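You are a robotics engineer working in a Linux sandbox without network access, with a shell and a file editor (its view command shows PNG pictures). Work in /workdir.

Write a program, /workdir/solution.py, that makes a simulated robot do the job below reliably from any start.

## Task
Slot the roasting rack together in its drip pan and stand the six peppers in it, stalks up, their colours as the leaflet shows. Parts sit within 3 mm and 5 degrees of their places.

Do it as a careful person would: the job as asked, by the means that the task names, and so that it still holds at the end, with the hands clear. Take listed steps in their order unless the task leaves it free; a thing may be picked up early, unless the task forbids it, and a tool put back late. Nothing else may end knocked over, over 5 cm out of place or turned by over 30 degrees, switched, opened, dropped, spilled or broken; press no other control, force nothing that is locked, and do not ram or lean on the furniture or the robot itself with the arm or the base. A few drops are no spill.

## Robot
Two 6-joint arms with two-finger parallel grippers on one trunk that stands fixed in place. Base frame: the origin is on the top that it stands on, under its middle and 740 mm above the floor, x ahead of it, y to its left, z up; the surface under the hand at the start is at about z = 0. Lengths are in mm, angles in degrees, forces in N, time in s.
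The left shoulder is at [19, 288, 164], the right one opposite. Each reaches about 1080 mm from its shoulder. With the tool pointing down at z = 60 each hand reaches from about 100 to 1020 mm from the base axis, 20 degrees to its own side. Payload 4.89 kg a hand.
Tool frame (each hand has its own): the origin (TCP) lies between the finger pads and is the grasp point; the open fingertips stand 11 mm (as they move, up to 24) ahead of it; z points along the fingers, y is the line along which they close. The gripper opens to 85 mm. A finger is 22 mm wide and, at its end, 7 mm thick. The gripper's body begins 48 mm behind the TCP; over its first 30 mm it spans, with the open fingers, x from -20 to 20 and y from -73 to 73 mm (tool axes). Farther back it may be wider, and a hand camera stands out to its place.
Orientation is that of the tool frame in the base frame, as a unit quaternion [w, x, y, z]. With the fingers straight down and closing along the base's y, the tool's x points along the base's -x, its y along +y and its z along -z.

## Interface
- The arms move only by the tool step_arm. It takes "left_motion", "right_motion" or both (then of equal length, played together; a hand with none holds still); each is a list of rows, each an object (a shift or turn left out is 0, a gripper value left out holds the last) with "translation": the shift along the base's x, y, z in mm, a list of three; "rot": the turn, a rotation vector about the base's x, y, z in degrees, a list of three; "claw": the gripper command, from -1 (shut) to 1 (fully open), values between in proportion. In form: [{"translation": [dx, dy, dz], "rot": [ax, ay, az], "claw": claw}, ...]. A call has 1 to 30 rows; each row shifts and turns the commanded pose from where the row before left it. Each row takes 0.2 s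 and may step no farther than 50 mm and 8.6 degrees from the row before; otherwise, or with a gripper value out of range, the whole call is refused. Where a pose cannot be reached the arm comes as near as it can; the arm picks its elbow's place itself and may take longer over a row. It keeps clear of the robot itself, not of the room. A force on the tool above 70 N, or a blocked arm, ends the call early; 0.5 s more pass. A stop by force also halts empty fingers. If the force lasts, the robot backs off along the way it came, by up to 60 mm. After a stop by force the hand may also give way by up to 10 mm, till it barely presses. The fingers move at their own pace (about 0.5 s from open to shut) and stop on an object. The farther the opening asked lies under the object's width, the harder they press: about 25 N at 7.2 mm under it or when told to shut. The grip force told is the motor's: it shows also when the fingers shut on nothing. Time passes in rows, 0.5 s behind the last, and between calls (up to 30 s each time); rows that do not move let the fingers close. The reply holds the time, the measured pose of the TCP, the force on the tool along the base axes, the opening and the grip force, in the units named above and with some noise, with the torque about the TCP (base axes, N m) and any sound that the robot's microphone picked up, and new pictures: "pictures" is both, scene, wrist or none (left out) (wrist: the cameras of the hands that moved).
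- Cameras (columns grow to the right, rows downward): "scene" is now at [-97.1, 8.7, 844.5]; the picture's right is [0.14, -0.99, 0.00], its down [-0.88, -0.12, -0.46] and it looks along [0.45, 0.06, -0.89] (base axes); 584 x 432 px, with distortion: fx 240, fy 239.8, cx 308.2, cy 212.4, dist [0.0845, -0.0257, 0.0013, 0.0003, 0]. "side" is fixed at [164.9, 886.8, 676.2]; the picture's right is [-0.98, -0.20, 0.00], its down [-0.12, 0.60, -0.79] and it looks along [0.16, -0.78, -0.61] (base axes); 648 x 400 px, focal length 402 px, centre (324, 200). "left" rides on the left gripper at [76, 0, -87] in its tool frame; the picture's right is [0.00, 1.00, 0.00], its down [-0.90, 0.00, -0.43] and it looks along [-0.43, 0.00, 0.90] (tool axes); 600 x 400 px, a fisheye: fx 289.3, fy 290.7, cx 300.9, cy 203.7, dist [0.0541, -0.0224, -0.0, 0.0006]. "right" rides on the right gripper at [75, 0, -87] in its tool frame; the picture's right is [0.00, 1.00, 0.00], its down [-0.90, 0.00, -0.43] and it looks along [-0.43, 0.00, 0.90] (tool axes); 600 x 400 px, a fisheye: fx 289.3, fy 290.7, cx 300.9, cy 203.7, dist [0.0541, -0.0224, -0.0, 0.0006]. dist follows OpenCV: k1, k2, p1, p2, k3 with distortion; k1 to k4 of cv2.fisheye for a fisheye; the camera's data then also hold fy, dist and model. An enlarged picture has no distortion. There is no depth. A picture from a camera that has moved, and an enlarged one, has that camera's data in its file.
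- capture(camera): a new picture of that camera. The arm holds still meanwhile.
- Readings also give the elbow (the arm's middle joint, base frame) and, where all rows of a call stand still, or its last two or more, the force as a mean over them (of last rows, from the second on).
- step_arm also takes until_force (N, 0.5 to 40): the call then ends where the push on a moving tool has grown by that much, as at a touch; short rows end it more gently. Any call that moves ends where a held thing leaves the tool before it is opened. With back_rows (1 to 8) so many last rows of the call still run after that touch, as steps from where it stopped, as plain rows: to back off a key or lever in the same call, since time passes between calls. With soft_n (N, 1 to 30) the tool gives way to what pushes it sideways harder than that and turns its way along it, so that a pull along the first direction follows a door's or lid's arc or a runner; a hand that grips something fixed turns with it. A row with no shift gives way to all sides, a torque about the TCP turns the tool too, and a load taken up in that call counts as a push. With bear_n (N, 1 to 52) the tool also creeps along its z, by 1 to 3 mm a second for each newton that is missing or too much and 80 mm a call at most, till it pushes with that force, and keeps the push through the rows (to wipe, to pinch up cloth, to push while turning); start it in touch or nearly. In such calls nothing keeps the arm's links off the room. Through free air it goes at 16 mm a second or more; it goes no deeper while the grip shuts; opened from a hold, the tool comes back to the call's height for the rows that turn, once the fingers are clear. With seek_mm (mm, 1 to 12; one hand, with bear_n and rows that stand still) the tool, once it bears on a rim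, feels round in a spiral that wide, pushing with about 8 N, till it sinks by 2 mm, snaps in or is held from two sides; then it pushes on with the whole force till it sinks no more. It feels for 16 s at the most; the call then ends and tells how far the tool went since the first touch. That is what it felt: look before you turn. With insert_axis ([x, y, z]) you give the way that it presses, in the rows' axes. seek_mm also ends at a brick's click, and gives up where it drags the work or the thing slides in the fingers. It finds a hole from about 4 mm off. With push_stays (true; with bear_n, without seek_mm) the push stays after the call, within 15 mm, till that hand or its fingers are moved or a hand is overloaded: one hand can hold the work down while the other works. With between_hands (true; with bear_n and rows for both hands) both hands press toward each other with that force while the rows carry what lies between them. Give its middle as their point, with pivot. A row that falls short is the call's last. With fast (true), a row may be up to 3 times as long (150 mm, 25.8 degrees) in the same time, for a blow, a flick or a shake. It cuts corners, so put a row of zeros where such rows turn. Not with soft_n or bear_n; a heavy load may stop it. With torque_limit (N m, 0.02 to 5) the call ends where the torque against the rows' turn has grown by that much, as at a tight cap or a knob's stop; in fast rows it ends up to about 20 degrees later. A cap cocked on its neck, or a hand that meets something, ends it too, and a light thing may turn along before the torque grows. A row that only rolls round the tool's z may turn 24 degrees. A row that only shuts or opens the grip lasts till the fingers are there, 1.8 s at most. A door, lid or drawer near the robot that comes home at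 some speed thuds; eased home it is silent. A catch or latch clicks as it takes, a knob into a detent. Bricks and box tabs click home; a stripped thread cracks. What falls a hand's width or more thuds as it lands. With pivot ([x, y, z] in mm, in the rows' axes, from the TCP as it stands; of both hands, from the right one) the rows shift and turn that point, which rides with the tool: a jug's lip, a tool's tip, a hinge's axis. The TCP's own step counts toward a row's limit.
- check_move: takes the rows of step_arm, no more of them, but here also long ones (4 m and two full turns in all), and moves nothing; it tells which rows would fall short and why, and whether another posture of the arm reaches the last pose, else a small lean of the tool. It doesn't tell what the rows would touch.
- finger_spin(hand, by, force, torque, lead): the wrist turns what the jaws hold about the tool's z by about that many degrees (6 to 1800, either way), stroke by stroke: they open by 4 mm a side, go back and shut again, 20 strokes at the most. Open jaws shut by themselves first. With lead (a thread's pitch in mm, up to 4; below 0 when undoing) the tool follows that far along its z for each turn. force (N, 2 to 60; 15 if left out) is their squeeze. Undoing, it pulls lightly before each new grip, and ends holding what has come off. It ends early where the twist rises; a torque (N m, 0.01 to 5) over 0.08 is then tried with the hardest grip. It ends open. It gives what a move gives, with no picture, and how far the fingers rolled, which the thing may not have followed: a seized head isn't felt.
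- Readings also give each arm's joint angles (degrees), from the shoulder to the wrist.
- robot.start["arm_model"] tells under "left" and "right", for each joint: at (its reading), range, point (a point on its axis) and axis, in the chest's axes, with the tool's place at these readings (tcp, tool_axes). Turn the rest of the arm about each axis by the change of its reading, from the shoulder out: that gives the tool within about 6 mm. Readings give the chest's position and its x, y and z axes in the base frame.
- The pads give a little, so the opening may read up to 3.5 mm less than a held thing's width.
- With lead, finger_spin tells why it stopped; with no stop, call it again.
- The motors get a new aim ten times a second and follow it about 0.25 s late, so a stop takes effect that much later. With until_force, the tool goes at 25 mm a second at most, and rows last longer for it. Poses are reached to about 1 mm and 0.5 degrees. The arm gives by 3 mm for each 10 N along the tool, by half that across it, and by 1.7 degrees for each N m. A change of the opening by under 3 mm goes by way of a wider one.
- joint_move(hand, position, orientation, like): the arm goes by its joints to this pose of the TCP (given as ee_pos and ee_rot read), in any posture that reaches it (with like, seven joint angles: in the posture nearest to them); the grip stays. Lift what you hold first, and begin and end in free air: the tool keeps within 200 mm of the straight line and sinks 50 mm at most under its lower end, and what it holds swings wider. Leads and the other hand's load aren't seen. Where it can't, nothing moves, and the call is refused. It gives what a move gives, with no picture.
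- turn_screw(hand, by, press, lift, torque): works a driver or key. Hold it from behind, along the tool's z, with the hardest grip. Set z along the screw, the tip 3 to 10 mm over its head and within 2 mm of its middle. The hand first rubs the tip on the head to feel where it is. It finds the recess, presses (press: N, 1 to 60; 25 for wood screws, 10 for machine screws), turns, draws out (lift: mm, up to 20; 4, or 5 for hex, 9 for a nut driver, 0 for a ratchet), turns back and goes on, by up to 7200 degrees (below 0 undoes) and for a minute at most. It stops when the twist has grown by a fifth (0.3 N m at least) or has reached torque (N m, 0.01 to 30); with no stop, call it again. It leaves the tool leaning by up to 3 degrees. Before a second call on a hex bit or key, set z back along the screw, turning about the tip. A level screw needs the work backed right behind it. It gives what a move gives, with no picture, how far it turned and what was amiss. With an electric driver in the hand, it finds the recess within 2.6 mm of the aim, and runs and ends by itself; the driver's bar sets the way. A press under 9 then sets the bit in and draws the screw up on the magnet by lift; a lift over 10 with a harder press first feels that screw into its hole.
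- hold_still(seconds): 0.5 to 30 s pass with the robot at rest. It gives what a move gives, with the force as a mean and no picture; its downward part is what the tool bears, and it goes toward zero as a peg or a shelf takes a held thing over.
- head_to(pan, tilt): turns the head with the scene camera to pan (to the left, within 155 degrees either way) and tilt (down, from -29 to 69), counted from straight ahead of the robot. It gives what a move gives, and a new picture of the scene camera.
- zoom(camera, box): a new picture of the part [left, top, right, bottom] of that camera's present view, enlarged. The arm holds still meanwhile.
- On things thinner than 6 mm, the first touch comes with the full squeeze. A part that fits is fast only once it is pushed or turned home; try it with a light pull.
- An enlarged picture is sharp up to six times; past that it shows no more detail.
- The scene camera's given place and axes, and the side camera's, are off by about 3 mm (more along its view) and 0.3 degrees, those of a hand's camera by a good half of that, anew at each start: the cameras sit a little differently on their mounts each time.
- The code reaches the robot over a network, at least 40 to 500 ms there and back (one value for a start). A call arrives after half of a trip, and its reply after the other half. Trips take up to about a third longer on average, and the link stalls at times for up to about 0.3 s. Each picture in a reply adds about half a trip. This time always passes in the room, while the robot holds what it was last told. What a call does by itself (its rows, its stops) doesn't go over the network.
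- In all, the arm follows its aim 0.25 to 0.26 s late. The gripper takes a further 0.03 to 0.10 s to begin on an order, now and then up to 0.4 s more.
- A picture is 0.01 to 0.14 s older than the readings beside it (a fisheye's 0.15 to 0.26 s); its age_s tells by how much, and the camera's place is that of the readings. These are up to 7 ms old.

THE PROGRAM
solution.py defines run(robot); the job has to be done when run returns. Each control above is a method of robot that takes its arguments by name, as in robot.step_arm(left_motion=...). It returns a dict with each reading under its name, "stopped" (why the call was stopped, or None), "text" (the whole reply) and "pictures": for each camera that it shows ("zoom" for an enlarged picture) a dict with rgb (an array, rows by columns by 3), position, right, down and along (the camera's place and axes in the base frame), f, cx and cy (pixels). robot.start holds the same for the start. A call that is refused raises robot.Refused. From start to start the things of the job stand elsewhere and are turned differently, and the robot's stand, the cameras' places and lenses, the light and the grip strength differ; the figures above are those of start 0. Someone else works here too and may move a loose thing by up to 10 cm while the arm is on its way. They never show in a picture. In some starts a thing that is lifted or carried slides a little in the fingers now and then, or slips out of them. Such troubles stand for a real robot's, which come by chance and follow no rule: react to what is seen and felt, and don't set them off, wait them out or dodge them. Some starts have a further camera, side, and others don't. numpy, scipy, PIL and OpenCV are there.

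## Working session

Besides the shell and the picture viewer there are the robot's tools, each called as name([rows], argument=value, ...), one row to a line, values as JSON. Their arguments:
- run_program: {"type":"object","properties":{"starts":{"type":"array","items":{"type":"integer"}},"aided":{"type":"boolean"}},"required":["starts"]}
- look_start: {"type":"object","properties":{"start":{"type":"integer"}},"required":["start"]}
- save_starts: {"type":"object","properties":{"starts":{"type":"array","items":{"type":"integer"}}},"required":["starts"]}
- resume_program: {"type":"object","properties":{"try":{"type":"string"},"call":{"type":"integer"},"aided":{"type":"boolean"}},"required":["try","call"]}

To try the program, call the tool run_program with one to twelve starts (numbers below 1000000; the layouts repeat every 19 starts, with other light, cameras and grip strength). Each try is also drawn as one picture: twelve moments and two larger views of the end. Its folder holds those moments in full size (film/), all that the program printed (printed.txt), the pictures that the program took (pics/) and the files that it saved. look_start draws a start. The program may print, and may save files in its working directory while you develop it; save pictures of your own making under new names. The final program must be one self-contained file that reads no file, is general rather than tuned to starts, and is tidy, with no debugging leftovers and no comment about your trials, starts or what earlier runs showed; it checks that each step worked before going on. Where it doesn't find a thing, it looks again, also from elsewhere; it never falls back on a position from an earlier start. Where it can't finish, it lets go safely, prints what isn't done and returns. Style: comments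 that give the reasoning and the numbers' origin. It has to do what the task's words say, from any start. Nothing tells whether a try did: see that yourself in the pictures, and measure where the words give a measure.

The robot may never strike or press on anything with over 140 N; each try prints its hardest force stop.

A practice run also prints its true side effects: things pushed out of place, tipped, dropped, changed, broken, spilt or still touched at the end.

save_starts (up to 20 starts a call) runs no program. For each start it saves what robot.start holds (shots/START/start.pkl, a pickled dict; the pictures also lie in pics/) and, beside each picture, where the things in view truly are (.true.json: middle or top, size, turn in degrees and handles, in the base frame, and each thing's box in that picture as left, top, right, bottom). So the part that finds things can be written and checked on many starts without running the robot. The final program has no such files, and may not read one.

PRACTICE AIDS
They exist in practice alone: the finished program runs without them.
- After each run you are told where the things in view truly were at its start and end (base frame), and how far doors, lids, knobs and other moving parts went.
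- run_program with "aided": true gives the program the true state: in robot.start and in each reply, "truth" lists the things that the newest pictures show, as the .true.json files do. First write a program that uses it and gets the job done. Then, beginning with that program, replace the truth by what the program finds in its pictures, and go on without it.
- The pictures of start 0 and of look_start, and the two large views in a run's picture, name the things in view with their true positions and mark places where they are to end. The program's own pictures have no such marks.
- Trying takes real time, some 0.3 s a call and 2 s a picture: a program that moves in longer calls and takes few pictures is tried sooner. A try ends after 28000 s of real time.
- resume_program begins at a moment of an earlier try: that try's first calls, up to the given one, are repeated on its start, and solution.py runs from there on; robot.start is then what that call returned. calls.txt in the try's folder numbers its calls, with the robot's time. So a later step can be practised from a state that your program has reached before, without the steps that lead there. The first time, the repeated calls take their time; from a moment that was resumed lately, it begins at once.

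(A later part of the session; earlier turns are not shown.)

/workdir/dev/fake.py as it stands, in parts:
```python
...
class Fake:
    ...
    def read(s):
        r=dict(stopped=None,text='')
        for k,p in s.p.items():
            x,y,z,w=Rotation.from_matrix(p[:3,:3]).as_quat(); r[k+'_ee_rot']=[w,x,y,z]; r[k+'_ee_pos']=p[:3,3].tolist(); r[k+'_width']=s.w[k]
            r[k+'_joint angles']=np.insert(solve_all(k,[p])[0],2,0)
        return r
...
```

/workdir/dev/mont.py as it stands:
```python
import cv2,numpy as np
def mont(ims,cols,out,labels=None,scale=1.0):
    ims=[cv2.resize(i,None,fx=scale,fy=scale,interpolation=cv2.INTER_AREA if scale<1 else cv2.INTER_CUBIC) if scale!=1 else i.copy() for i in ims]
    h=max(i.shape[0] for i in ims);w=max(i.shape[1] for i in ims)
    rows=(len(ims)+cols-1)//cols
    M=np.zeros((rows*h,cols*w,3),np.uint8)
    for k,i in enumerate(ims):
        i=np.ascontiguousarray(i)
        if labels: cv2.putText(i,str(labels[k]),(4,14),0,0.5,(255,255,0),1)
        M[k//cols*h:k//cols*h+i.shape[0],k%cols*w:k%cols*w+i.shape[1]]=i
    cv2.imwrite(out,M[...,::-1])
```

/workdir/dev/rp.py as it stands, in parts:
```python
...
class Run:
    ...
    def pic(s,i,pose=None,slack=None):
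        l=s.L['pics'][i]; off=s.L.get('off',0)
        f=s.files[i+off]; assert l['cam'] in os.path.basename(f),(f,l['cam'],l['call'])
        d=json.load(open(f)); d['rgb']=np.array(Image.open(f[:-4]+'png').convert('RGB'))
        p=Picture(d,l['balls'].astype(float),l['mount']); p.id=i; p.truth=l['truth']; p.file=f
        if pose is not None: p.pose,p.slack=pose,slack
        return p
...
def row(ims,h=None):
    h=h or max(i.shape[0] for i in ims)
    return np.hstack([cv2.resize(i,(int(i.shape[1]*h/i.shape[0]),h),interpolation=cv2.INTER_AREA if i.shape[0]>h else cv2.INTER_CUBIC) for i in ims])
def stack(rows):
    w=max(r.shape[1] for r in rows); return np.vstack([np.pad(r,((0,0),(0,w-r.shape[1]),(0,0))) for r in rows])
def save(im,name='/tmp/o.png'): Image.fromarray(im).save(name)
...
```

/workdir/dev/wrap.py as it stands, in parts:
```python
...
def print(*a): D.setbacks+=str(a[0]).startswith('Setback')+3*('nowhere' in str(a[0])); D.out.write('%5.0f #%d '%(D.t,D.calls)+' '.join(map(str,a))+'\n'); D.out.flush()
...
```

```bash
cd /workdir; cat > /tmp/a.py <<'E'
exec(open('/workdir/dev/rp.py').read().split("if __name__")[0])
rows=[]
for r,call in (('027_start133',634),('027_start134',175),('027_start138',260)):
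    R=Run(r); idx=[i for i,l in enumerate(R.L['pics']) if l['call']<=call]
    if '138' in r: idx=[i for i,l in enumerate(R.L['pics']) if 220<l['call']][:3]
    print(r,[(i,R.L['pics'][i]['call'],R.L['pics'][i]['cam']) for i in idx[-6:]])
    sel=idx[-6:-3] if '138' not in r else idx
    rows.append(row([R.pic(i).rgb.astype(np.uint8) for i in sel],400))
save(stack(rows))
E
python3 /tmp/a.py; sed -n 183,191p runs/027_start133/log.txt | cut -c1-220; sed -n 42,50p runs/027_start134/log.txt | cut -c1-220; sed -n 66,80p runs/027_start138/log.txt | cut -c1-220
```

```text
027_start133 [(128, 613, 'right'), (129, 618, 'right'), (130, 622, 'right'), (131, 626, 'zoom'), (132, 630, 'zoom'), (133, 634, 'zoom')]
027_start134 [(33, 154, 'right'), (34, 159, 'right'), (35, 163, 'right'), (36, 167, 'zoom'), (37, 171, 'zoom'), (38, 175, 'zoom')]
027_start138 [(50, 224, 'left'), (51, 228, 'left'), (52, 232, 'left')]
 1248 #605 EVENT letting fall at [338.0   4.5 152.8] lean 21
 1252 #607 Setback: the green pepper has slipped out of the left hand.
 1252 #607   locate green pepper
 1309 #634      fit288 locate green pepper s0.47 n223 moved[-0.6  0.3  0.4] err[ 0.7 -0.6 -0.5] yaw158.0 lean77.3/78
 1309 #634   board rack board !!err[ 1.9 -2.3  0.5] yaw0.1 lean0.0/0
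 1309 #634   board pepper board err[ 0.2 -0.2 -0.5] yaw-0.2 lean0.0/0
 1309 #634   located green pepper True err[ 0.7 -0.6 -0.5] yaw158.0 lean77.3/78
 1309 #634 Setback: no green pepper lies within reach.
 1309 #634   locate green pepper
  291 #145 EVENT letting fall at [313.0  12.8 118.2] lean 0
  294 #147 Setback: the end has slipped out of the left hand.
  296 #148   locate end
  363 #175      fit172 locate end s0.78 n617 moved[ 0.1 -0.0  0.1] err[-0.4  0.8 -1.3] yaw-0.1 lean71.8/72
  363 #175   board rack board err[-0.4 -0.9  0.5] yaw0.3 lean0.0/0
  363 #175   board pepper board err[-0.7  0.6 -0.5] yaw0.1 lean0.0/0
  363 #175   located end True err[-0.4  0.8 -1.3] yaw-0.1 lean71.8/72
  363 #175 Setback: no end lies within reach.
  363 #175   locate end
  446 #218 EVENT letting fall at [370.8 398.1 129.0] lean 7
  449 #220 Setback: the rail has slipped out of the left hand.
  449 #220   locate rail
  510 #246      fit166 locate rail s0.72 n521 moved[ 0.2  0.5 -0.4] err[-0.3  0.4 -1.4] yaw-0.3 lean93.0/90
  600 #291      fit219 locate rail s0.38 n63 moved[-1.5  1.3  1.8] !!err[ 11.5  -0.8 114.4] yaw13.2 lean10.6/90
  628 #303      fit255 locate rail s0.51 n305 moved[  1.7  -1.4 -12.9] !!err[  -0.0 -414.1  -44.2] yaw87.0 lean9.4/0
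  645 #315      fit257 locate rail s0.40 n430 moved[ -3.3  -2.9 -12.1] !!err[ -24.3 -417.1  -45.1] yaw87.0 lean1.4/0
  728 #351      fit305 locate rail s0.40 n209 moved[ 3.3 -1.7  4.9] !!err[ 14.9   2.6 -25.6] yaw0.1 lean121.8/0
  774 #373      fit348 locate rail s0.41 n379 moved[  7.3  -2.7 -13.4] !!err[ -27.1 -418.4  -45.6] yaw87.3 lean10.2/0
  798 #386      fit350 locate rail s0.31 n241 moved[  0.0   0.6 -10.1] !!err[  -8.8 -416.9  -40.9] yaw86.8 lean5.2/0
  817 #396      fit359 locate rail s0.31 n190 moved[ 7.1 -2.4 -4.6] !!err[ 20.1  -4.4 108.0] yaw14.7 lean20.4/90
  847 #408      fit397 locate rail s0.72 n153 moved[-8.5  2.0 -1.1] !!err[37.3 66.5 -9.6] yaw13.8 lean71.6/90
  866 #420   located rail False 
  866 #420 One rail is nowhere to be seen.
  866 #420 Setback: no rail lies within reach.
```

View /tmp/o.png

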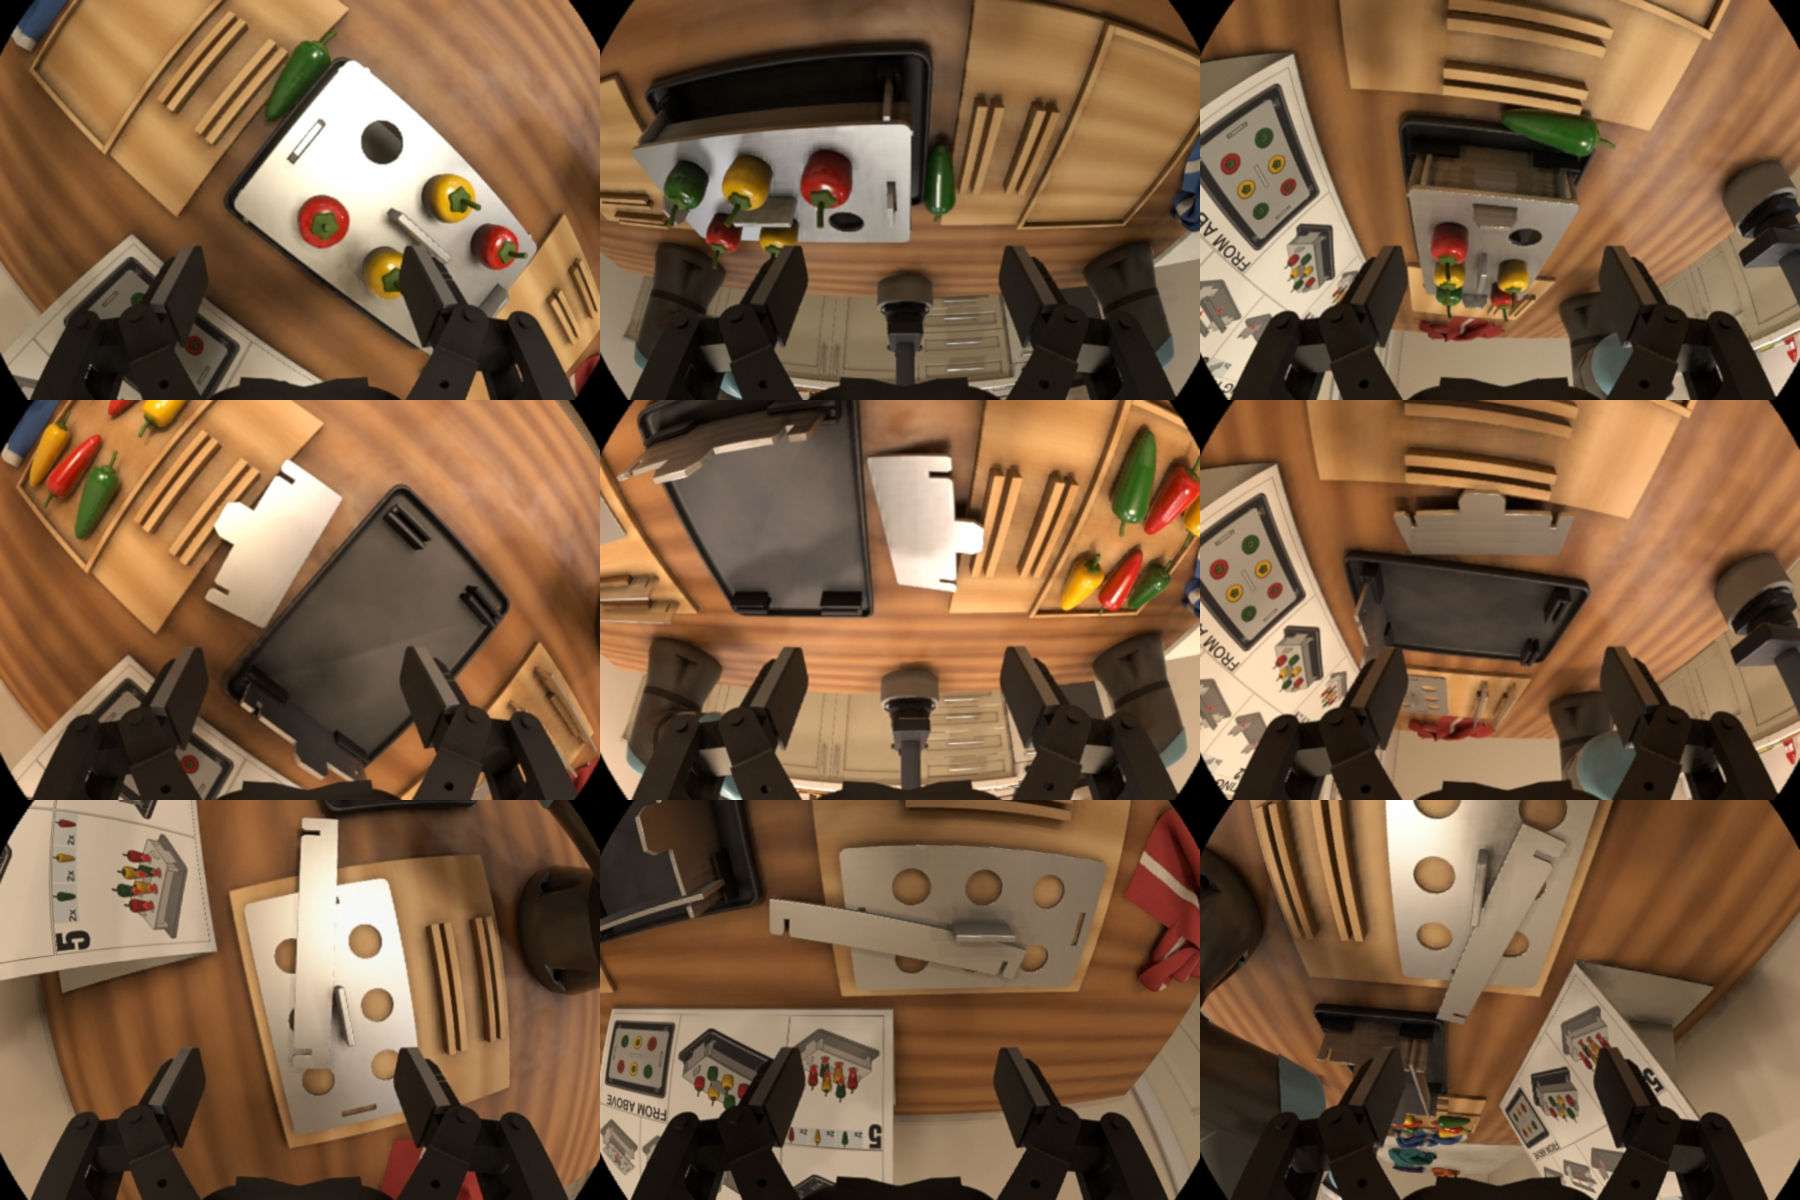

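```bash
cd /workdir; cat src/10_geom.py | sed -n 1,150p; grep -n "SURE\|UNLIKELY\|def good\|self.good" src/50_vision.py
```

```text
import contextlib
import functools
import itertools
from typing import NamedTuple

import cv2
import numpy as np
from scipy import linalg, ndimage
from scipy.spatial.transform import Rotation

# --------------------------------------------------------------------------------------------
# Poses. Lengths are in mm and angles in degrees; a pose is a 4 x 4 matrix.
# --------------------------------------------------------------------------------------------

UP = np.array([0.0, 0.0, 1.0])
DOWN = np.diag([-1.0, 1.0, -1.0, 1.0])  # fingers straight down, closing along y


def shift(x=0.0, y=0.0, z=0.0):
    pose = np.eye(4)
    pose[:3, 3] = x, y, z
    return pose


def turn(x=0.0, y=0.0, z=0.0):
    pose = np.eye(4)
    pose[:3, :3] = cv2.Rodrigues(np.radians([x, y, z]))[0]
    return pose


def inverse(pose):
    back = np.eye(4)
    back[:3, :3] = pose[:3, :3].T
    back[:3, 3] = -pose[:3, :3].T @ pose[:3, 3]
    return back


def apply(pose, points):
    return np.asarray(points, float) @ pose[:3, :3].T + pose[:3, 3]


def apply_all(poses, points):
    """The points in each of the poses."""
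    return np.einsum("nij,mj->nmi", poses[:, :3, :3], points) + poses[:, None, :3, 3]


def unit(vector):
    vector = np.asarray(vector, float)
    return vector / np.maximum(np.linalg.norm(vector, axis=-1, keepdims=True), 1e-9)


def frame(origin, z_axis, x_hint):
    """The pose with this z axis whose x axis comes nearest to the hint."""
    z_axis = unit(z_axis)
    y_axis = unit(np.cross(z_axis, x_hint))
    pose = shift(*origin)
    pose[:3, :3] = np.stack([np.cross(y_axis, z_axis), y_axis, z_axis], 1)
    return pose


def difference(start, end):
    """The shift and the rotation vector, along the base's axes, from one pose to another."""
    rotation = Rotation.from_matrix(end[:3, :3] @ start[:3, :3].T)
    return end[:3, 3] - start[:3, 3], rotation.as_rotvec(degrees=True)


def apart(start, end):
    """The distance and the angle between two poses."""
    step, spin = difference(start, end)
    return float(np.linalg.norm(step)), float(np.linalg.norm(spin))


def moved(pose, step, spin=(0.0, 0.0, 0.0)):
    """The pose shifted along the base's axes and turned about its own origin."""
    new = turn(*spin) @ pose
    new[:3, 3] = pose[:3, 3] + step
    return new


def raised(pose, height):
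    return shift(z=height) @ pose


def backed(pose, distance):
    """A tool pose drawn back along its own axis."""
    return pose @ shift(z=-distance)


def about(point, rotation):
    return shift(*point) @ rotation @ shift(*-np.asarray(point, float))


def line(start, end, step_mm, step_deg):
    """Evenly spaced poses after start, up to and including end."""
    step, spin = difference(start, end)
    count = int(np.ceil(max(np.linalg.norm(step) / step_mm, np.linalg.norm(spin) / step_deg, 1e-6)))
    return [moved(start, step * k / count, spin * k / count) for k in range(1, count + 1)]


def heading(pose):
    return float(np.degrees(np.arctan2(pose[1, 0], pose[0, 0])))


def lean(pose):
    """How far the pose's z axis is from pointing straight up."""
    return float(np.degrees(np.arccos(np.clip(pose[2, 2], -1.0, 1.0))))


def box(pose, x, y, z):
    """A solid box, given by its spans in the frame of pose, as (centre pose, half sizes)."""
    spans = np.array([x, y, z], float)
    return pose @ shift(*spans.mean(1)), np.abs(spans[:, 1] - spans[:, 0]) / 2


def box_distance(points, boxes):
    """The signed distance from each point to the nearest of the boxes."""
    nearest = np.full(points.shape[:-1], 1e4)
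    for pose, half in boxes:
        out = np.abs((points - pose[:3, 3]) @ pose[:3, :3]) - half
        inside = np.minimum(out.max(-1), 0.0)
        nearest = np.minimum(nearest, np.linalg.norm(np.maximum(out, 0.0), axis=-1) + inside)
    return nearest


def top(solid):
    pose, half = solid
    return pose[2, 3] + np.abs(pose[2, :3]) @ half


def ground(points, boxes):
    """The height of whatever is uppermost at each point's place: a box's top, or the table."""
    height = np.zeros(len(points))
    for solid in boxes:
        level = np.column_stack([points[:, :2], np.full(len(points), solid[0][2, 3])])
        over = box_distance(level, [solid]) < 1.0
        height[over] = np.maximum(height[over], top(solid))
    return height


def hidden(eye, points, boxes):
    """Which of the points one of the boxes hides from the eye."""
    blocked = np.zeros(len(points), bool)
    for pose, half in boxes:
        origin = (eye - pose[:3, 3]) @ pose[:3, :3]
        ray = (points - eye) @ pose[:3, :3]
        ray[np.abs(ray) < 1e-9] = 1e-9
        low, high = (-half - origin) / ray, (half - origin) / ray
        enter, leave = np.minimum(low, high).max(1), np.maximum(low, high).min(1)
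        blocked |= (enter < leave) & (enter < 1.0) & (leave > 0.0)
    return blocked
9:UNLIKELY, LIKELY, SURE = 0.3, 0.45, 0.55
228:    def good(self):
```

```bash
cd /workdir; cat dev/wrap.py | cut -c1-260; grep -n "locate\|Setback\|EVENT" runs/027_start136/log.txt | cut -c1-200 | head -40
```

```text
# ======== development wrapper: logs only ========
import pickle,time,traceback,os,sys
np.set_printoptions(precision=1,suppress=True,linewidth=200,floatmode='fixed')
class D:
    out=None; t=0; calls=0; truth=[]; pics=[]; fits=[]; states=[]; cpu0=0; known={}; moves=[]; limit=1100; hands=True; setbacks=0
def print(*a): D.setbacks+=str(a[0]).startswith('Setback')+3*('nowhere' in str(a[0])); D.out.write('%5.0f #%d '%(D.t,D.calls)+' '.join(map(str,a))+'\n'); D.out.flush()
NAMES={'pan':'drip pan','end':'rack end','rail':'rack rail','plate':'holed plate','leaflet':'roasting rack leaflet'}
CEN=dict(end=(0,0,41),rail=(0,0,16),plate=(0,0,14),pepper=(0,0,47.5),pan=(0,0,12.5),leaflet=(0,96,133))
def terr(part,pose,truth=None):
    c=apply(pose,CEN.get(part.kind,(0,0,11.5))); T=[t for t in (truth or D.truth) if t['name']==NAMES.get(part.kind,part.name)]
    if not T: return 'at %s'%c
    t=min(T,key=lambda t:np.linalg.norm(t['centre']-c)); e=c-t['centre']
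    y=(heading(pose)-t['yaw']+90)%180-90 if not part.colour else (np.degrees(np.arctan2(pose[1,2],pose[0,2]))-t['yaw']+180)%360-180 if t['tilt']>30 else 0
    return '%serr%s yaw%.1f lean%.1f/%d'%('!!' if np.linalg.norm(e)>2.5 else '',e,y,lean(pose),t['tilt'])
class Proxy:
    def __init__(s,r): s.r=r; s.start=r.start; s.Refused=r.Refused
    def __getattr__(s,n):
        def f(**k):
            if D.calls>D.limit or D.setbacks>14: D.limit=1e9; D.setbacks=-1e9; raise KeyError('abort')
            t0=D.t; D.calls+=1; r=getattr(s.r,n)(**k); D.t=r.get('time_s',D.t); D.last=r
            if n=='step_arm':
                side='left' if 'left_motion' in k else 'right'
                D.moves.append((D.calls,D.t,side,len(k[side+'_motion']),k.get('until_force'),r[side+'_ee_pos'],r[side+'_width'],r[side+'_wrist_force'],r['stopped'],r['left_joint angles'],r['right_joint angles']))
                if r['stopped'] and 'until_force' not in k: print('   STOP',r['stopped'][:160],r[side+'_ee_pos'],r[side+'_wrist_force'])
                if not r['stopped'] and D.hands and len(k[side+'_motion'])>3 and r['time_s']-t0<0.2*len(k[side+'_motion']): print('   EARLY',r['text'][:300].replace('\n',' | '))
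                snd=[l for l in r['text'].split('\n') if 'sound' in l.lower() or 'thud' in l.lower()]
                if snd: print('   SOUND',snd[0][:120])
            elif n=='check_move':
                if 'every row' not in r['text']: print('   CHECK',r['text'][:200])
            elif r.get('truth'): D.truth=r['truth']
            return r
        return f
def wrap(cls,name,after=None,before=None):
    f=getattr(cls,name)
    def g(*a,**k):
        b=before(*a,**k) if before else None
        r=f(*a,**k)
        if after: after(r,b,*a,**k)
        return r
    setattr(cls,name,g)
def _photo(r,b,s,hand=None,target=None):
    r.id=len(D.pics); r.truth=D.last.get('truth') or []
    D.pics.append(dict(call=D.calls,t=D.t,cam='zoom' if target is not None else hand.side if hand else 'scene',side=hand.side if hand else 'scene',balls=r.robot_balls.astype('f4'),mount=hand.mount if hand else None,truth=r.truth))
wrap(Workshop,'photograph',_photo)
def _fit(r,b,s,part,guess,free,pictures,boxes):
    s.no=len(D.fits); s.truth=[t for p in pictures for t in p.truth]; D.fit=s
    D.fits.append(dict(call=D.calls,kind=part.kind,colour=part.colour,riders=[(q.kind,q.colour,q.seat) for q in part.riders],guess=guess,free=free,pics=[(p.id,p.pose,p.slack) for p in pictures],boxes=boxes,pose=s.pose,support=s.support,seen=s.seen,by=sys._getf
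    by=D.fits[-1]['by']
    if by.split('<')[0] in('sits',) or by.endswith('<take') or (by.endswith('<follow_pan') and (s.support<.52 or not part.within(s.pose,1,.5))) or (by.endswith('<locate') and s.support>.3):
        who=by.replace('fit_loosely<','').split('<')[0]
        print('     fit%d %s %s s%.2f n%d moved%s %s'%(s.no,who,part.name,s.support,s.seen,part.middle(s.pose)-part.middle(guess),terr(part,s.pose,s.truth)))
wrap(Fit,'__init__',_fit)
_measure=Workshop.measure
def measure(s,h,pictures):
    n=len(D.fits); old=h.part.pose
    try: _measure(s,h,pictures)
    finally:
        k=max(range(n,len(D.fits)),key=lambda k:D.fits[k]['support']); f=D.fits[k]; p=h.part
        print('     fit%d(%d) measure %s s%.2f n%d moved%s %.1fdeg %s'%(k,len(D.fits)-n,p.name,f['support'],f['seen'],p.middle(f['pose'])-p.middle(old),apart(old,p.nearest(f['pose'],old))[1],terr(p,f['pose'],[t for q in pictures for t in q.truth])))
Workshop.measure=measure
wrap(Hand,'creep',lambda r,b,h,way,goal,ds:print('     creep',r,*difference(way(goal,ds[-1]),h.pose)))
def _found(r,b,s,parts,pictures,level):
    for p in parts:
        f=[f for f in D.fits[b:] if f['pose'] is p.pose]
        print('  found',p.name,'s%.2f n%d'%(f[0]['support'],f[0]['seen']) if f else '',terr(p,p.pose,[t for q in pictures for t in q.truth]) if p.pose is not None else 'NONE !!')
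wrap(Workshop,'find',_found,lambda *a:len(D.fits))
wrap(Workshop,'find_boards',lambda r,b,s,pics:[print('  board',p.name,terr(p,p.pose,[t for q in pics for t in q.truth]) if p.pose is not None else None) for p in s.boards])
wrap(Workshop,'read_leaflet',lambda r,b,s:print('  colours',r))
wrap(Workshop,'locate',lambda r,b,s,p:print('  located',p.name,r,terr(p,p.pose) if r else ''),lambda s,p:print('  locate',p.name))
wrap(Workshop,'take_view',lambda r,b,s,h,p,v,*a:r or print('  NO VIEW',h.side,p.mean(0),v))
_cal=calibrate
def calibrate(pan,views,boxes):
    r=_cal(pan,views,boxes); print('  calibrated',r[1],[len(v) for v in views],terr(pan,pan.pose)); return r
wrap(Job,'take',lambda r,b,s,h,p,pose,g:print('   gripped w=%.1f'%h.opening),lambda s,h,p,pose,g:print(' take',p.name,h.side,'cost %.0f'%g.cost,'at',p.middle(),'tip',apply(g.pose,[0,0,22]),'dir',g.pose[:3,2]*10,'touch'*int(g.by_touch),'cpu %.0f'%time.process_t
for n in('insert','hand_over','lay_down','put_down'): wrap(Job,n,None,lambda s,h,*a,n=n:print(' '+n,h.side,h.part.name))
wrap(Job,'lower',lambda r,b,s,h,seat,place:print('   lower',r,'height %.1f w=%.1f'%(s.height(h.part,seat),h.opening)))
wrap(Hand,'feel',lambda r,b,h,goal,force,step:r and print('     touch f%.0f short %.1f'%(force,apart(h.pose,goal)[0]),D.last[h.side+'_wrist_force']))
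wrap(Job,'accept',lambda r,b,s,p,seat,pics:print(' ==> accept',p.name,r))
def snapshot(job):
    s=job.shop; A=[s.leaflet,s.pan]+s.boards+s.pieces
    seat=lambda p:None if p.seat is None else [q is p.seat for q in SEATS[p.kind]].index(True)
    D.states.append(dict(call=D.calls,t=D.t,parts=[(p.kind,p.colour,p.pose,p.last_seen,seat(p)) for p in A],colours=s.colours,homes=s.homes,hands=[(h.mount,A.index(h.part) if h.part else None,h.grip,h.aim) for h in s.hands]))
wrap(Job,'advance',None,lambda s,*a:snapshot(s))
wrap(Job,'inspect',None,lambda s,*a:(snapshot(s),print(' inspect')))
RESUME=None
def restore(job,st):
    s=job.shop; s.pieces=[Part(k,c) for k,c,*_ in st['parts'][4:]]; A=[s.leaflet,s.pan]+s.boards+s.pieces
    for p,(k,c,pose,last,seat) in zip(A,st['parts']):
        p.pose,p.last_seen=pose,last
        if seat is not None: p.seat=SEATS[k][seat]; s.pan.riders.append(p)
    s.colours,s.homes=st['colours'],st['homes']
    for h,(m,i,g,aim) in zip(s.hands,st['hands']): h.mount,h.part,h.grip,h.aim=m,None if i is None else A[i],g,aim
if_resume=lambda r,b,job,robot:RESUME and restore(job,RESUME['state'])
wrap(Job,'__init__',if_resume)
_run=run
def run(robot):
    D.out=open('log.txt','w'); P=Proxy(robot)
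    if RESUME:
        D.calls=RESUME['state']['call']; P.start=dict(P.hold_still(seconds=0.5)); P.start['pictures']={c:P.capture(camera=c)['pictures'][c] for c in('scene','left','right')}
    try:
        _run(P)
        T=P.capture(camera='scene').get('truth') or []
        pan=[t for t in T if t['name']=='drip pan']
        if pan:
            F=inverse(shift(*pan[0]['centre'][:2])@turn(z=pan[0]['yaw']))
            print('FINAL',*['%s%s/%d'%(t['name'].replace('rack ','')[:4],apply(F,t['centre']).round().astype(int),t['tilt']) for t in T if t['name'].endswith(('pepper','end','rail','plate'))])
    except Exception: print('CRASH',traceback.format_exc())
    finally:
        print('cpu %.0f'%time.process_time()); pickle.dump(dict(pics=D.pics,fits=D.fits,states=D.states,moves=D.moves),open('log.pkl','wb'))
19:  145 #72   locate rail
20:  223 #96      fit106 locate rail s0.79 n385 moved[ 0.3  0.0 -0.4] err[ 0.3  0.8 -1.4] yaw0.0 lean0.1/0
23:  223 #96   located rail True err[ 0.3  0.8 -1.4] yaw0.0 lean0.1/0
65:  426 #215 EVENT drop rail [ 52.9 -55.4   0.0] 1.0119241395107315
71:  457 #230 EVENT letting fall at [268.5 157.8 130.3] lean 0
72:  461 #232 Setback: the rail has slipped out of the right hand.
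73:  462 #233   locate rail
74:  488 #247      fit179 locate rail s0.77 n417 moved[ 0.6  0.4 -1.0] err[ 0.2  0.3 -1.0] yaw-0.6 lean1.0/0
75:  530 #259      fit206 locate rail s0.82 n358 moved[-0.0 -0.2  0.2] err[ 0.2  0.1 -0.8] yaw-0.6 lean0.9/0
78:  530 #259   located rail True err[ 0.2  0.1 -0.8] yaw-0.6 lean0.9/0
81:  556 #271 EVENT part plate [68.6 41.9  0.0] None
84:  566 #276 Setback: the plate is not where it was.
85:  573 #279   locate plate
86:  593 #291      fit225 locate plate s0.33 n88 moved[ 6.6 -2.4 -2.4] !!err[-156.4 -313.6   53.6] yaw-82.8 lean1.2/5
87:  624 #303      fit233 locate plate s0.71 n1596 moved[ 0.1 -0.0  0.3] err[0.2 0.0 0.3] yaw0.4 lean4.5/5
90:  624 #303   located plate True err[0.2 0.0 0.3] yaw0.4 lean4.5/5
106:  735 #348 Setback: the yellow pepper is not where it was.
107:  743 #352   locate yellow pepper
108:  769 #366      fit255 locate yellow pepper s0.64 n214 moved[ 0.9 -0.3  0.2] err[-0.8  0.3  0.1] yaw0.6 lean83.7/84
109:  800 #378      fit269 locate yellow pepper s0.61 n216 moved[ 0.6 -0.3 -0.4] err[-0.1 -0.1 -0.4] yaw0.8 lean83.7/84
112:  800 #378   located yellow pepper True err[-0.1 -0.1 -0.4] yaw0.8 lean83.7/84
133:  941 #451 EVENT drop red pepper [13.2 44.8  0.0] 1.0686592859763269
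139:  980 #467 EVENT letting fall at [284.0 216.5 144.4] lean 0
140:  984 #469 Setback: the red pepper has slipped out of the right hand.
141:  984 #469   locate red pepper
142: 1010 #483      fit293 locate red pepper s0.77 n109 moved[ 0.1 -0.2 -1.0] err[ 0.5 -0.0 -1.0] yaw0.0 lean1.4/1
143: 1040 #495      fit303 locate red pepper s0.71 n110 moved[-0.7 -0.3  0.7] err[-0.2 -0.4 -0.3] yaw0.0 lean2.1/1
146: 1040 #495   located red pepper True err[-0.2 -0.4 -0.3] yaw0.0 lean2.1/1
149: 1064 #507 EVENT pan green pepper [ 16.6 -37.1   0.0] None
156: 1115 #528 Setback: the pan is not where it was.
157: 1120 #530   locate pan
158: 1195 #557      fit322 locate pan s0.63 n1984 moved[-0.1 -0.4  0.0] err[ 0.5 -0.4 -0.5] yaw0.3 lean0.0/0
161: 1195 #557   located pan True err[ 0.5 -0.4 -0.5] yaw0.3 lean0.0/0
```

```bash
cd /workdir; sed -n 1,24p runs/027_start136/log.txt | cut -c1-200; sed -n 100,113p runs/027_start136/log.txt | cut -c1-200; cat > /tmp/a.py <<'E'
exec(open('/workdir/dev/rp.py').read().split("if __name__")[0])
R=Run('027_start136')
seen={}
for l in R.L['pics']:
    for t in l['truth']:
        if 'yellow' in t['name'] and l['call']<380:
            k=tuple(np.round(np.array(t['centre'])/3).astype(int)*3)
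            if k not in seen: seen[k]=1; print(l['call'],t['name'],t['centre'],t['yaw'],t['tilt'])
E
python3 /tmp/a.py; cat src/50_vision.py | sed -n 1,272p
```

```text
    8 #7   found leaflet s0.57 n385 at [597.7 171.2 133.0]
    8 #7   found pan s0.80 n385 err[ 1.6  1.0 -0.5] yaw0.4 lean0.0/0
    8 #8   colours ['green', 'yellow', 'red', 'red', 'yellow', 'green']
  105 #53   calibrated 5 [5, 5] err[ 0.3 -0.3 -0.5] yaw0.2 lean0.0/0
  145 #72   found plate s0.74 n738 err[ 0.2 -0.2  0.2] yaw0.3 lean4.1/5
  145 #72   found end s0.73 n389 err[-0.4 -0.2 -0.0] yaw-0.1 lean0.3/0
  145 #72   found end s0.72 n449 err[ 0.1 -0.9 -0.0] yaw-0.3 lean0.7/0
  145 #72   found rail s0.56 n563 err[ 0.8 -0.0 -0.2] yaw-0.0 lean0.3/0
  145 #72   found rail  NONE !!
  145 #72   found red pepper s0.87 n149 err[-0.1  0.4 -0.3] yaw-0.2 lean82.9/83
  145 #72   found yellow pepper s0.80 n139 err[-0.3  0.1 -0.2] yaw-0.2 lean82.7/83
  145 #72   found green pepper s0.83 n138 err[-0.1  0.0 -0.4] yaw-0.4 lean82.7/83
  145 #72   found red pepper s0.84 n148 err[-0.6 -0.2 -0.2] yaw-0.4 lean83.0/83
  145 #72   found yellow pepper s0.78 n151 err[-1.6  0.6 -0.2] yaw-0.4 lean83.0/83
  145 #72   found green pepper s0.66 n151 err[-1.0  0.3 -0.2] yaw-0.4 lean83.2/83
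  145 #72   board rack board err[ 1.5 -0.3  0.5] yaw0.1 lean0.0/0
  145 #72   board pepper board err[-1.2  0.8 -0.5] yaw-0.1 lean0.0/0
  145 #72 PLAN {3: 'drop', 4: 'part', 8: 'pan', 7: 'drop'}
  145 #72   locate rail
  223 #96      fit106 locate rail s0.79 n385 moved[ 0.3  0.0 -0.4] err[ 0.3  0.8 -1.4] yaw0.0 lean0.1/0
  223 #96   board rack board err[1.6 0.0 0.5] yaw0.0 lean0.0/0
  223 #96   board pepper board at [ 338.8 -124.2   11.5]
  223 #96   located rail True err[ 0.3  0.8 -1.4] yaw0.0 lean0.1/0
  223 #96  take end left cost 0 at [340.1 -10.9  51.0] tip [ 0.0  0.0 38.4] dir [  0.0   0.0 -10.0]  cpu 53
  689 #335      fit245(1) measure plate s0.70 n736 moved[0.0 0.1 0.1] 0.2deg err[-0.3 -0.4  0.4] yaw0.5 lean0.3/0
  689 #335    lower True height 0.4 w=6.1
  698 #341      fit248 sits plate s0.71 n857 moved[ 0.4 -0.1  0.3] err[-0.4 -0.5  0.3] yaw0.4 lean0.3/0
  698 #341  ==> accept plate True
  729 #343  take yellow pepper left cost 0 at [ 396.4 -225.4   23.8] tip [-4.2  0.0 59.8] dir [-7.1  0.0 -7.1]  cpu 173
  735 #348      fit249 take yellow pepper s0.44 n118 moved[ 2.8 -0.4  0.1] err[ 1.2  0.2 -0.0] yaw0.2 lean83.5/84
  735 #348 Setback: the yellow pepper is not where it was.
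  743 #352   locate yellow pepper
  769 #366      fit255 locate yellow pepper s0.64 n214 moved[ 0.9 -0.3  0.2] err[-0.8  0.3  0.1] yaw0.6 lean83.7/84
  800 #378      fit269 locate yellow pepper s0.61 n216 moved[ 0.6 -0.3 -0.4] err[-0.1 -0.1 -0.4] yaw0.8 lean83.7/84
  800 #378   board rack board at [342.6 464.4  11.5]
  800 #378   board pepper board err[-0.5  0.4 -0.5] yaw-0.1 lean0.0/0
  800 #378   located yellow pepper True err[-0.1 -0.1 -0.4] yaw0.8 lean83.7/84
  807 #380  take yellow pepper left cost 0 at [ 281.7 -119.9   23.8] tip [-4.2  0.0 59.8] dir [-7.1  0.0 -7.1]  cpu 190
5 yellow pepper [282.0, -120.0, 24.0] 4.0 83
5 yellow pepper [398.0, -226.0, 24.0] 178.0 83


# --------------------------------------------------------------------------------------------
# Seeing: a thing's pose is found by laying the edges of its shape on the edges in pictures.
# --------------------------------------------------------------------------------------------

GAMMA = 1.5  # from pixel values to light; with it, bright and dark things measure their true size
# The share of a contour that lies on edges: chance gives up to 0.4, a clear view 0.6 and more.
UNLIKELY, LIKELY, SURE = 0.3, 0.45, 0.55


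def sample(image, places):
    """The image's values between its pixels; the places may have any leading shape."""
    flat = places.reshape(-1, 2).astype(np.float32)
    padded = np.pad(flat, ((0, -len(flat) % 512), (0, 0))).reshape(-1, 512, 2)
    values = cv2.remap(image, padded, None, cv2.INTER_LINEAR, borderMode=cv2.BORDER_REPLICATE)
    return values.reshape(-1, image.shape[2])[:len(flat)].reshape(*places.shape[:-1], -1)


class Picture:
    def __init__(self, data, robot_balls, mount):
        """robot_balls: the robot as it then stood; mount: the correction of the camera's pose."""
        # A lens blurs light, not pixel values: edges are found in light, or dark things look small.
        self.light = cv2.GaussianBlur((data["rgb"].astype(np.float32) / 255) ** GAMMA, (0, 0), 0.6)
        self.rgb = 255 * self.light ** (1 / GAMMA)
        self.stated = frame(data["position"], data["along"], data["right"])
        self.correct(mount)
        self.focal = np.array([data["f"], data.get("fy", data["f"])])
        self.centre = np.array([data["cx"], data["cy"]]) - 0.5
        # The lens, as a table from a ray's angle off the axis to its distance from the centre.
        self.angles = np.radians(np.arange(0, 72, 0.25))
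        if data.get("model") == "fisheye":
            ideal, terms = self.angles, data["dist"]
            self.centre -= 0.2
        else:
            ideal, terms = np.tan(self.angles), data.get("dist", [0, 0])[:2]
        self.radii = ideal * (1 + sum(k * ideal ** (2 * n + 2) for n, k in enumerate(terms)))
        last = self.radii.argmax() + 1
        self.angles, self.radii = self.angles[:last], self.radii[:last]
        # The ball that stands for the camera itself hides nothing.
        apart_from_eye = np.linalg.norm(robot_balls[:, :3] - self.eye, axis=1) > robot_balls[:, 3] + 3
        self.robot_balls = robot_balls[apart_from_eye]

    def correct(self, mount):
        """slack is the spread of the pose: as stated for the cameras, or a fifth once measured."""
        self.pose = self.stated if mount is None else self.stated @ mount
        self.slack = np.repeat([2.0, 0.3] if mount is None else [0.4, 0.07], 3)

    @property
    def eye(self):
        return self.pose[:3, 3]

    def project(self, points):
        local = (points - self.eye) @ self.pose[:3, :3]
        off_axis = np.hypot(local[..., 0], local[..., 1]) + 1e-9
        radius = np.interp(np.arctan2(off_axis, local[..., 2]), self.angles, self.radii, right=9.0)
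        return self.centre + local[..., :2] * (radius / off_axis)[..., None] * self.focal

    def rays(self, pixels):
        flat = (pixels - self.centre) / self.focal
        angle = np.interp(np.linalg.norm(flat, axis=-1), self.radii, self.angles)[..., None]
        return np.concatenate([unit(flat) * np.sin(angle), np.cos(angle)], -1) @ self.pose[:3, :3].T

    def on_plane(self, pixels, height):
        """Where the rays through the pixels meet a level plane."""
        rays = self.rays(pixels)
        return self.eye + rays * ((height - self.eye[2]) / np.minimum(rays[..., 2], -1e-3))[..., None]

    def shows(self, points, boxes):
        """Which points lie in the picture, hidden neither by the robot nor by the boxes."""
        pixels = self.project(points)
        size = np.array(self.rgb.shape[1::-1])
        seen = np.all((pixels > 4) & (pixels < size - 5), 1)
        seen &= unit(points - self.eye) @ self.pose[:3, 2] > np.cos(np.radians(56))
        seen[seen] = ~behind_balls(self.eye, points[seen], self.robot_balls)
        seen[seen] = ~hidden(self.eye, points[seen], [(pose, half - 0.5) for pose, half in boxes])
        return seen


def behind_balls(eye, points, balls):
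    centres, reach = balls[:, :3] - eye, np.linalg.norm(points - eye, axis=1)[:, None]
    along = unit(points - eye) @ centres.T
    nearest = np.clip(along, 0, reach)
    return ((centres ** 2).sum(1) - 2 * nearest * along + nearest ** 2 < (balls[:, 3] + 0.5) ** 2).any(1)


def visible_contour(picture, part, pose, boxes):
    """The contour of a thing and of what sits in it, as far as the picture shows it."""
    members, pieces = [(part, pose)] + [(rider, pose @ rider.seat) for rider in part.riders], []
    for member, at in members:
        points, direction, out, tinted = contour(member.kind, at, picture.eye)
        others = [solid for other, there in members if other is not member for solid in other.boxes(there)]
        seen = picture.shows(points, boxes + others)
        seen &= np.linalg.norm(np.cross(unit(points - picture.eye), direction), axis=1) > 0.3
        if member.colour:  # a pepper hides none of its outline, but that is lost against dark fingers
            seen &= ~behind_balls(picture.eye, points + 25 * unit(points - picture.eye), picture.robot_balls)
        for own in member.boxes(at) * (not member.colour):  # these hide only what does not lie on them
            seen[seen] = ~hidden(picture.eye, points[seen], [own]) | (box_distance(points[seen], [own]) < 2.5)
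        pieces.append((points[seen], direction[seen], out[seen], tinted[seen], np.tile(member.tint, (seen.sum(), 1))))
    return map(np.concatenate, zip(*pieces))


def find_edges(picture, part, pose, boxes, reach):
    """Looks for edges across the thing's contour, up to reach mm to either side.

    For each contour point: how far a small motion of the thing (a shift and a turn about its
    middle, along the base's axes) takes it across its edge, the distances to the six best edges
    there, and how well each of them fits (0 to 1). Distances are in mm at the point."""
    points, direction, out, tinted, tints = visible_contour(picture, part, pose, boxes)
    if not len(points):
        return np.zeros((0, 6)), np.zeros((0, 6)), np.zeros((0, 6)), np.zeros(0), tinted
    across = unit(np.cross(points - picture.eye, direction))
    across *= np.where((across * out).sum(1) < 0, -1, 1)[:, None]
    pixels = picture.project(points)
    tangent = picture.project(points + direction) - pixels
    normal = unit(tangent) @ [[0, 1], [-1, 0]]
    scale = ((picture.project(points + across) - pixels) * normal).sum(1)  # pixels for 1 mm
    normal, scale = normal * np.sign(scale)[:, None], np.abs(scale)
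    steps = np.arange(-int(reach * np.median(scale)) - 5, int(reach * np.median(scale)) + 6)
    places = (pixels[:, None, None] + steps[:, None, None] * normal[:, None, None]
              + np.array([-1.2, 0.0, 1.2])[:, None] * tangent[:, None, None])
    light = sample(picture.light, places).mean(2)
    level = (ndimage.maximum_filter1d(light, 9, 1) + ndimage.minimum_filter1d(light, 9, 1)) / 2 + 0.003
    slope = np.gradient(light, axis=1) * 255 / GAMMA * level ** (1 / GAMMA - 1)  # in pixel values
    strength = np.linalg.norm(slope, axis=2)
    fall = np.maximum(-(slope * tints[:, None]).sum(2), 0.0)
    strength = np.where(tinted[:, None], 0.3 * strength + fall, strength)
    low, middle, high = strength[:, :-2], strength[:, 1:-1], strength[:, 2:]
    # Grain and shading change by up to some 4 levels a pixel; an edge also stands out from them.
    sharp = np.maximum(middle - ndimage.uniform_filter1d(ndimage.minimum_filter1d(middle, 7), 3), 0)
    weight = sharp ** 2 / (sharp ** 2 + 4.0 ** 2) * (middle >= low) * (middle > high)
    weight *= np.where(tinted[:, None], 0.35 + 0.65 * fall[:, 1:-1] / (fall[:, 1:-1] + 2.0), 0.7)
    place = steps[1:-1] + 0.5 * (high - low) / np.maximum(2 * middle - low - high, 1e-3)
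    best = np.argsort(-weight, 1)[:, :6]
    lever = np.radians(np.cross(points - part.middle(pose), across))
    return (np.hstack([across, lever]), np.take_along_axis(place, best, 1) / scale[:, None],
            np.take_along_axis(weight, best, 1), 1 / scale, tinted)


def nudged(part, pose, motion):
    """The pose after a shift and a turn about the thing's middle."""
    return shift(*motion[:3]) @ about(part.middle(pose), turn(*motion[3:])) @ pose


def freedom(axes, shifts, turns, lever=(0.0, 0.0, 0.0)):
    """Columns of motions that a thing may have made: one spread along or about each of the axes.

    lever leads from the point that it turns about to its middle."""
    columns = np.kron(np.eye(2), axes[:3, :3]) * np.concatenate([shifts, turns])
    columns[:3] += np.radians(np.cross(columns[3:].T, lever)).T
    return columns[:, np.abs(columns).sum(0) > 0]


def best_match(levers, places, weights, width, random):
    """The motion, in spreads, that lays most contour points on edges: a search that narrows."""
    cell = width / 2
    grid = np.arange(-np.abs(places[weights > 0]).max(initial=1) - 4 * width, 0, cell)
    grid = np.arange(-len(grid), len(grid) + 1) * cell
    stiffness = levers.T @ levers / len(levers)
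    size, rows = levers.shape[1], np.arange(len(levers)) * len(grid)
    crowd = random.normal(size=(2000, size)) * random.uniform(0, 1, (2000, 1)) ** 0.5
    for blur in width * np.array([2.5, 1.8, 1.3, 1.0, 1.0]):
        table = (weights[..., None] * np.exp(-0.5 * ((grid - places[..., None]) / blur) ** 2)).max(1)
        # Where edges lie thick, meeting one says little.
        table -= ndimage.uniform_filter1d(table, 2 * int(5 * blur / cell) + 1)
        cells = np.clip((crowd @ levers.T - grid[0]) / cell + 0.5, 0, len(grid) - 1).astype(int)
        score = table.ravel()[cells + rows].sum(1) - 0.5 * (crowd ** 2).sum(1)
        elite = crowd[np.argsort(-score)[:60]]
        spread = np.linalg.cholesky(np.linalg.inv(stiffness / blur ** 2 + 4 * np.eye(size)))
        steps = random.normal(size=(900, size)) * random.uniform(0.1, 1, (900, 1)) @ spread.T
        crowd = np.vstack([elite, np.repeat(elite, 15, 0) + steps])
    return elite[0]


def camera_effect(picture, middle):
    """How a thing seems to move when the camera shifts along and turns about its own axes."""
    axes = picture.pose[:3, :3]
    swing = np.radians(np.cross(axes.T, middle - picture.eye)).T
    return -np.block([[axes, swing], [0 * axes, axes]])


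class Fit:
    """A thing's pose as it fits the pictures best, starting from a guess.

    seen: how many points of its contour are in view; support: the share that lies on edges."""

    def __init__(self, part, guess, free, pictures, boxes):
        random = np.random.default_rng(0)
        self.pose, self.support, self.seen, self.errors = guess, 0.0, 0, np.zeros((len(pictures), 6))
        if not pictures:
            return
        radius = max(np.linalg.norm(half) for _, half in part.boxes(guess))
        reach = min(2.5 * (np.abs(free[:3]).max() + np.radians(np.abs(free[3:]).max()) * radius / 2), 35)
        # The unknowns, in spreads: the thing's motions, then each picture's own error.
        own = free.shape[1]
        total = np.zeros(own + 6 * len(pictures))
        for stage in range(4):
            found = [find_edges(p, part, self.pose, boxes, reach if stage < 2 else 2.5) for p in pictures]
            levers, places, weights, pixel, tinted = map(np.concatenate, zip(*found))
            if len(levers) < 12:
                return
            width = np.hypot(0.35, 0.6 * pixel)  # the shapes are good to about a third of a mm
            moves = np.hstack([levers @ free, linalg.block_diag(*[
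                edges[0] @ camera_effect(p, part.middle(self.pose)) * p.slack
                for p, edges in zip(pictures, found)])])
            places = places + (moves[:, :own] @ total[:own])[:, None]  # counted from the guess
            before = total[:own].copy()
            if stage < 2:
                pick = slice(None, None, 1 + len(levers) // 400)
                total[:own] = best_match(moves[pick, :own], places[pick], weights[pick],
                                         max(np.median(width), reach / 30), random)
                total[own:] = 0.0
            for widen in (2.0, 1.5, 1.0, 1.0, 1.0):
                match = weights * np.exp(-0.5 * ((places - (moves @ total)[:, None]) / (widen * width[:, None])) ** 2)
                place, match = places[np.arange(len(places)), match.argmax(1)], match.max(1)
                trust = match / width ** 2 / 4  # neighbours share their errors: four count as one
                normal = moves.T * trust @ moves + np.eye(len(total))
                total = np.linalg.solve(normal, moves.T @ (trust * place))
            self.pose = nudged(part, self.pose, free @ (total[:own] - before))
        self.seen = len(match)
        # Edges without a tint to go by weigh 0.7 at best, and are met by chance more often.
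        self.support = np.average(match / np.where(tinted, 1.0, 0.7), weights=np.where(tinted, 1.0, 0.4))
        self.errors = total[own:].reshape(-1, 6)
        self.information = levers.T * trust @ levers
        self.pull = levers.T @ (trust * (place - moves[:, :own] @ total[:own]))

    @property
    def good(self):
        return self.support > LIKELY and self.seen > 30

    def align(self, pictures):
        """Takes the errors that the fit found out of its pictures, for measuring against the thing."""
        for picture, error in zip(pictures, self.errors * [p.slack for p in pictures]):
            picture.pose = picture.pose @ shift(*error[:3]) @ turn(*error[3:])
            picture.slack = picture.slack / 2


def refit_along(part, fit, pictures, boxes):
    """A rail's long edges fit wherever it lies along them, so its ends get a search of their own."""
    if part.kind != "rail":
        return fit
    again = Fit(part, fit.pose, freedom(fit.pose, (14, 0.2, 0.3), (0.2, 0.2, 0.1)), pictures, boxes)
    return again if again.support > fit.support + 0.02 else fit


def calibrate(pan, views, boxes):
    """Corrects the hand cameras' poses, and the pan's, so that all views of the pan agree.

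    views: each camera's pictures. Returns the corrections and the fewest views that any rests on."""
    # The pan may lie anywhere on the table; a hand camera sits off by some 2 mm and 0.2 degrees.
    spreads = np.array([30.0, 30.0, 10.0] + [2.0, 2.0, 2.0, 0.2, 0.2, 0.2] * len(views))
    total, mounts = np.zeros(len(spreads)), [np.eye(4) for _ in views]
    for slack in (4.0, 1.5, 1.0):
        normal, pull, used = np.diag(spreads ** -2), -total / spreads ** 2, [0] * len(views)
        for k, pictures in enumerate(views):
            for picture in pictures:
                picture.correct(mounts[k])
                fit = Fit(pan, pan.pose, freedom(pan.pose, [slack] * 3, [0.4, 0.4, slack / 3]), [picture], boxes)
                if fit.support < 0.5:
                    continue
                seen = np.concatenate([pan.middle(fit.pose) - pan.middle(), difference(pan.pose, fit.pose)[1]])
                effect = np.zeros((6, len(spreads)))
                effect[[0, 1, 5], [0, 1, 2]] = 1
                effect[:, 3 + 6 * k:9 + 6 * k] = camera_effect(picture, pan.middle())
                normal += effect.T @ fit.information @ effect
                pull += effect.T @ (fit.information @ seen + fit.pull)
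                used[k] += 1
        step = np.linalg.solve(normal, pull)
        total += step
        pan.move_to(moved(pan.pose, [step[0], step[1], 0.0], step[2] * UP))
        mounts = [shift(*error[:3]) @ turn(*error[3:]) for error in total[3:].reshape(-1, 6)]
    return mounts, min(used)
```

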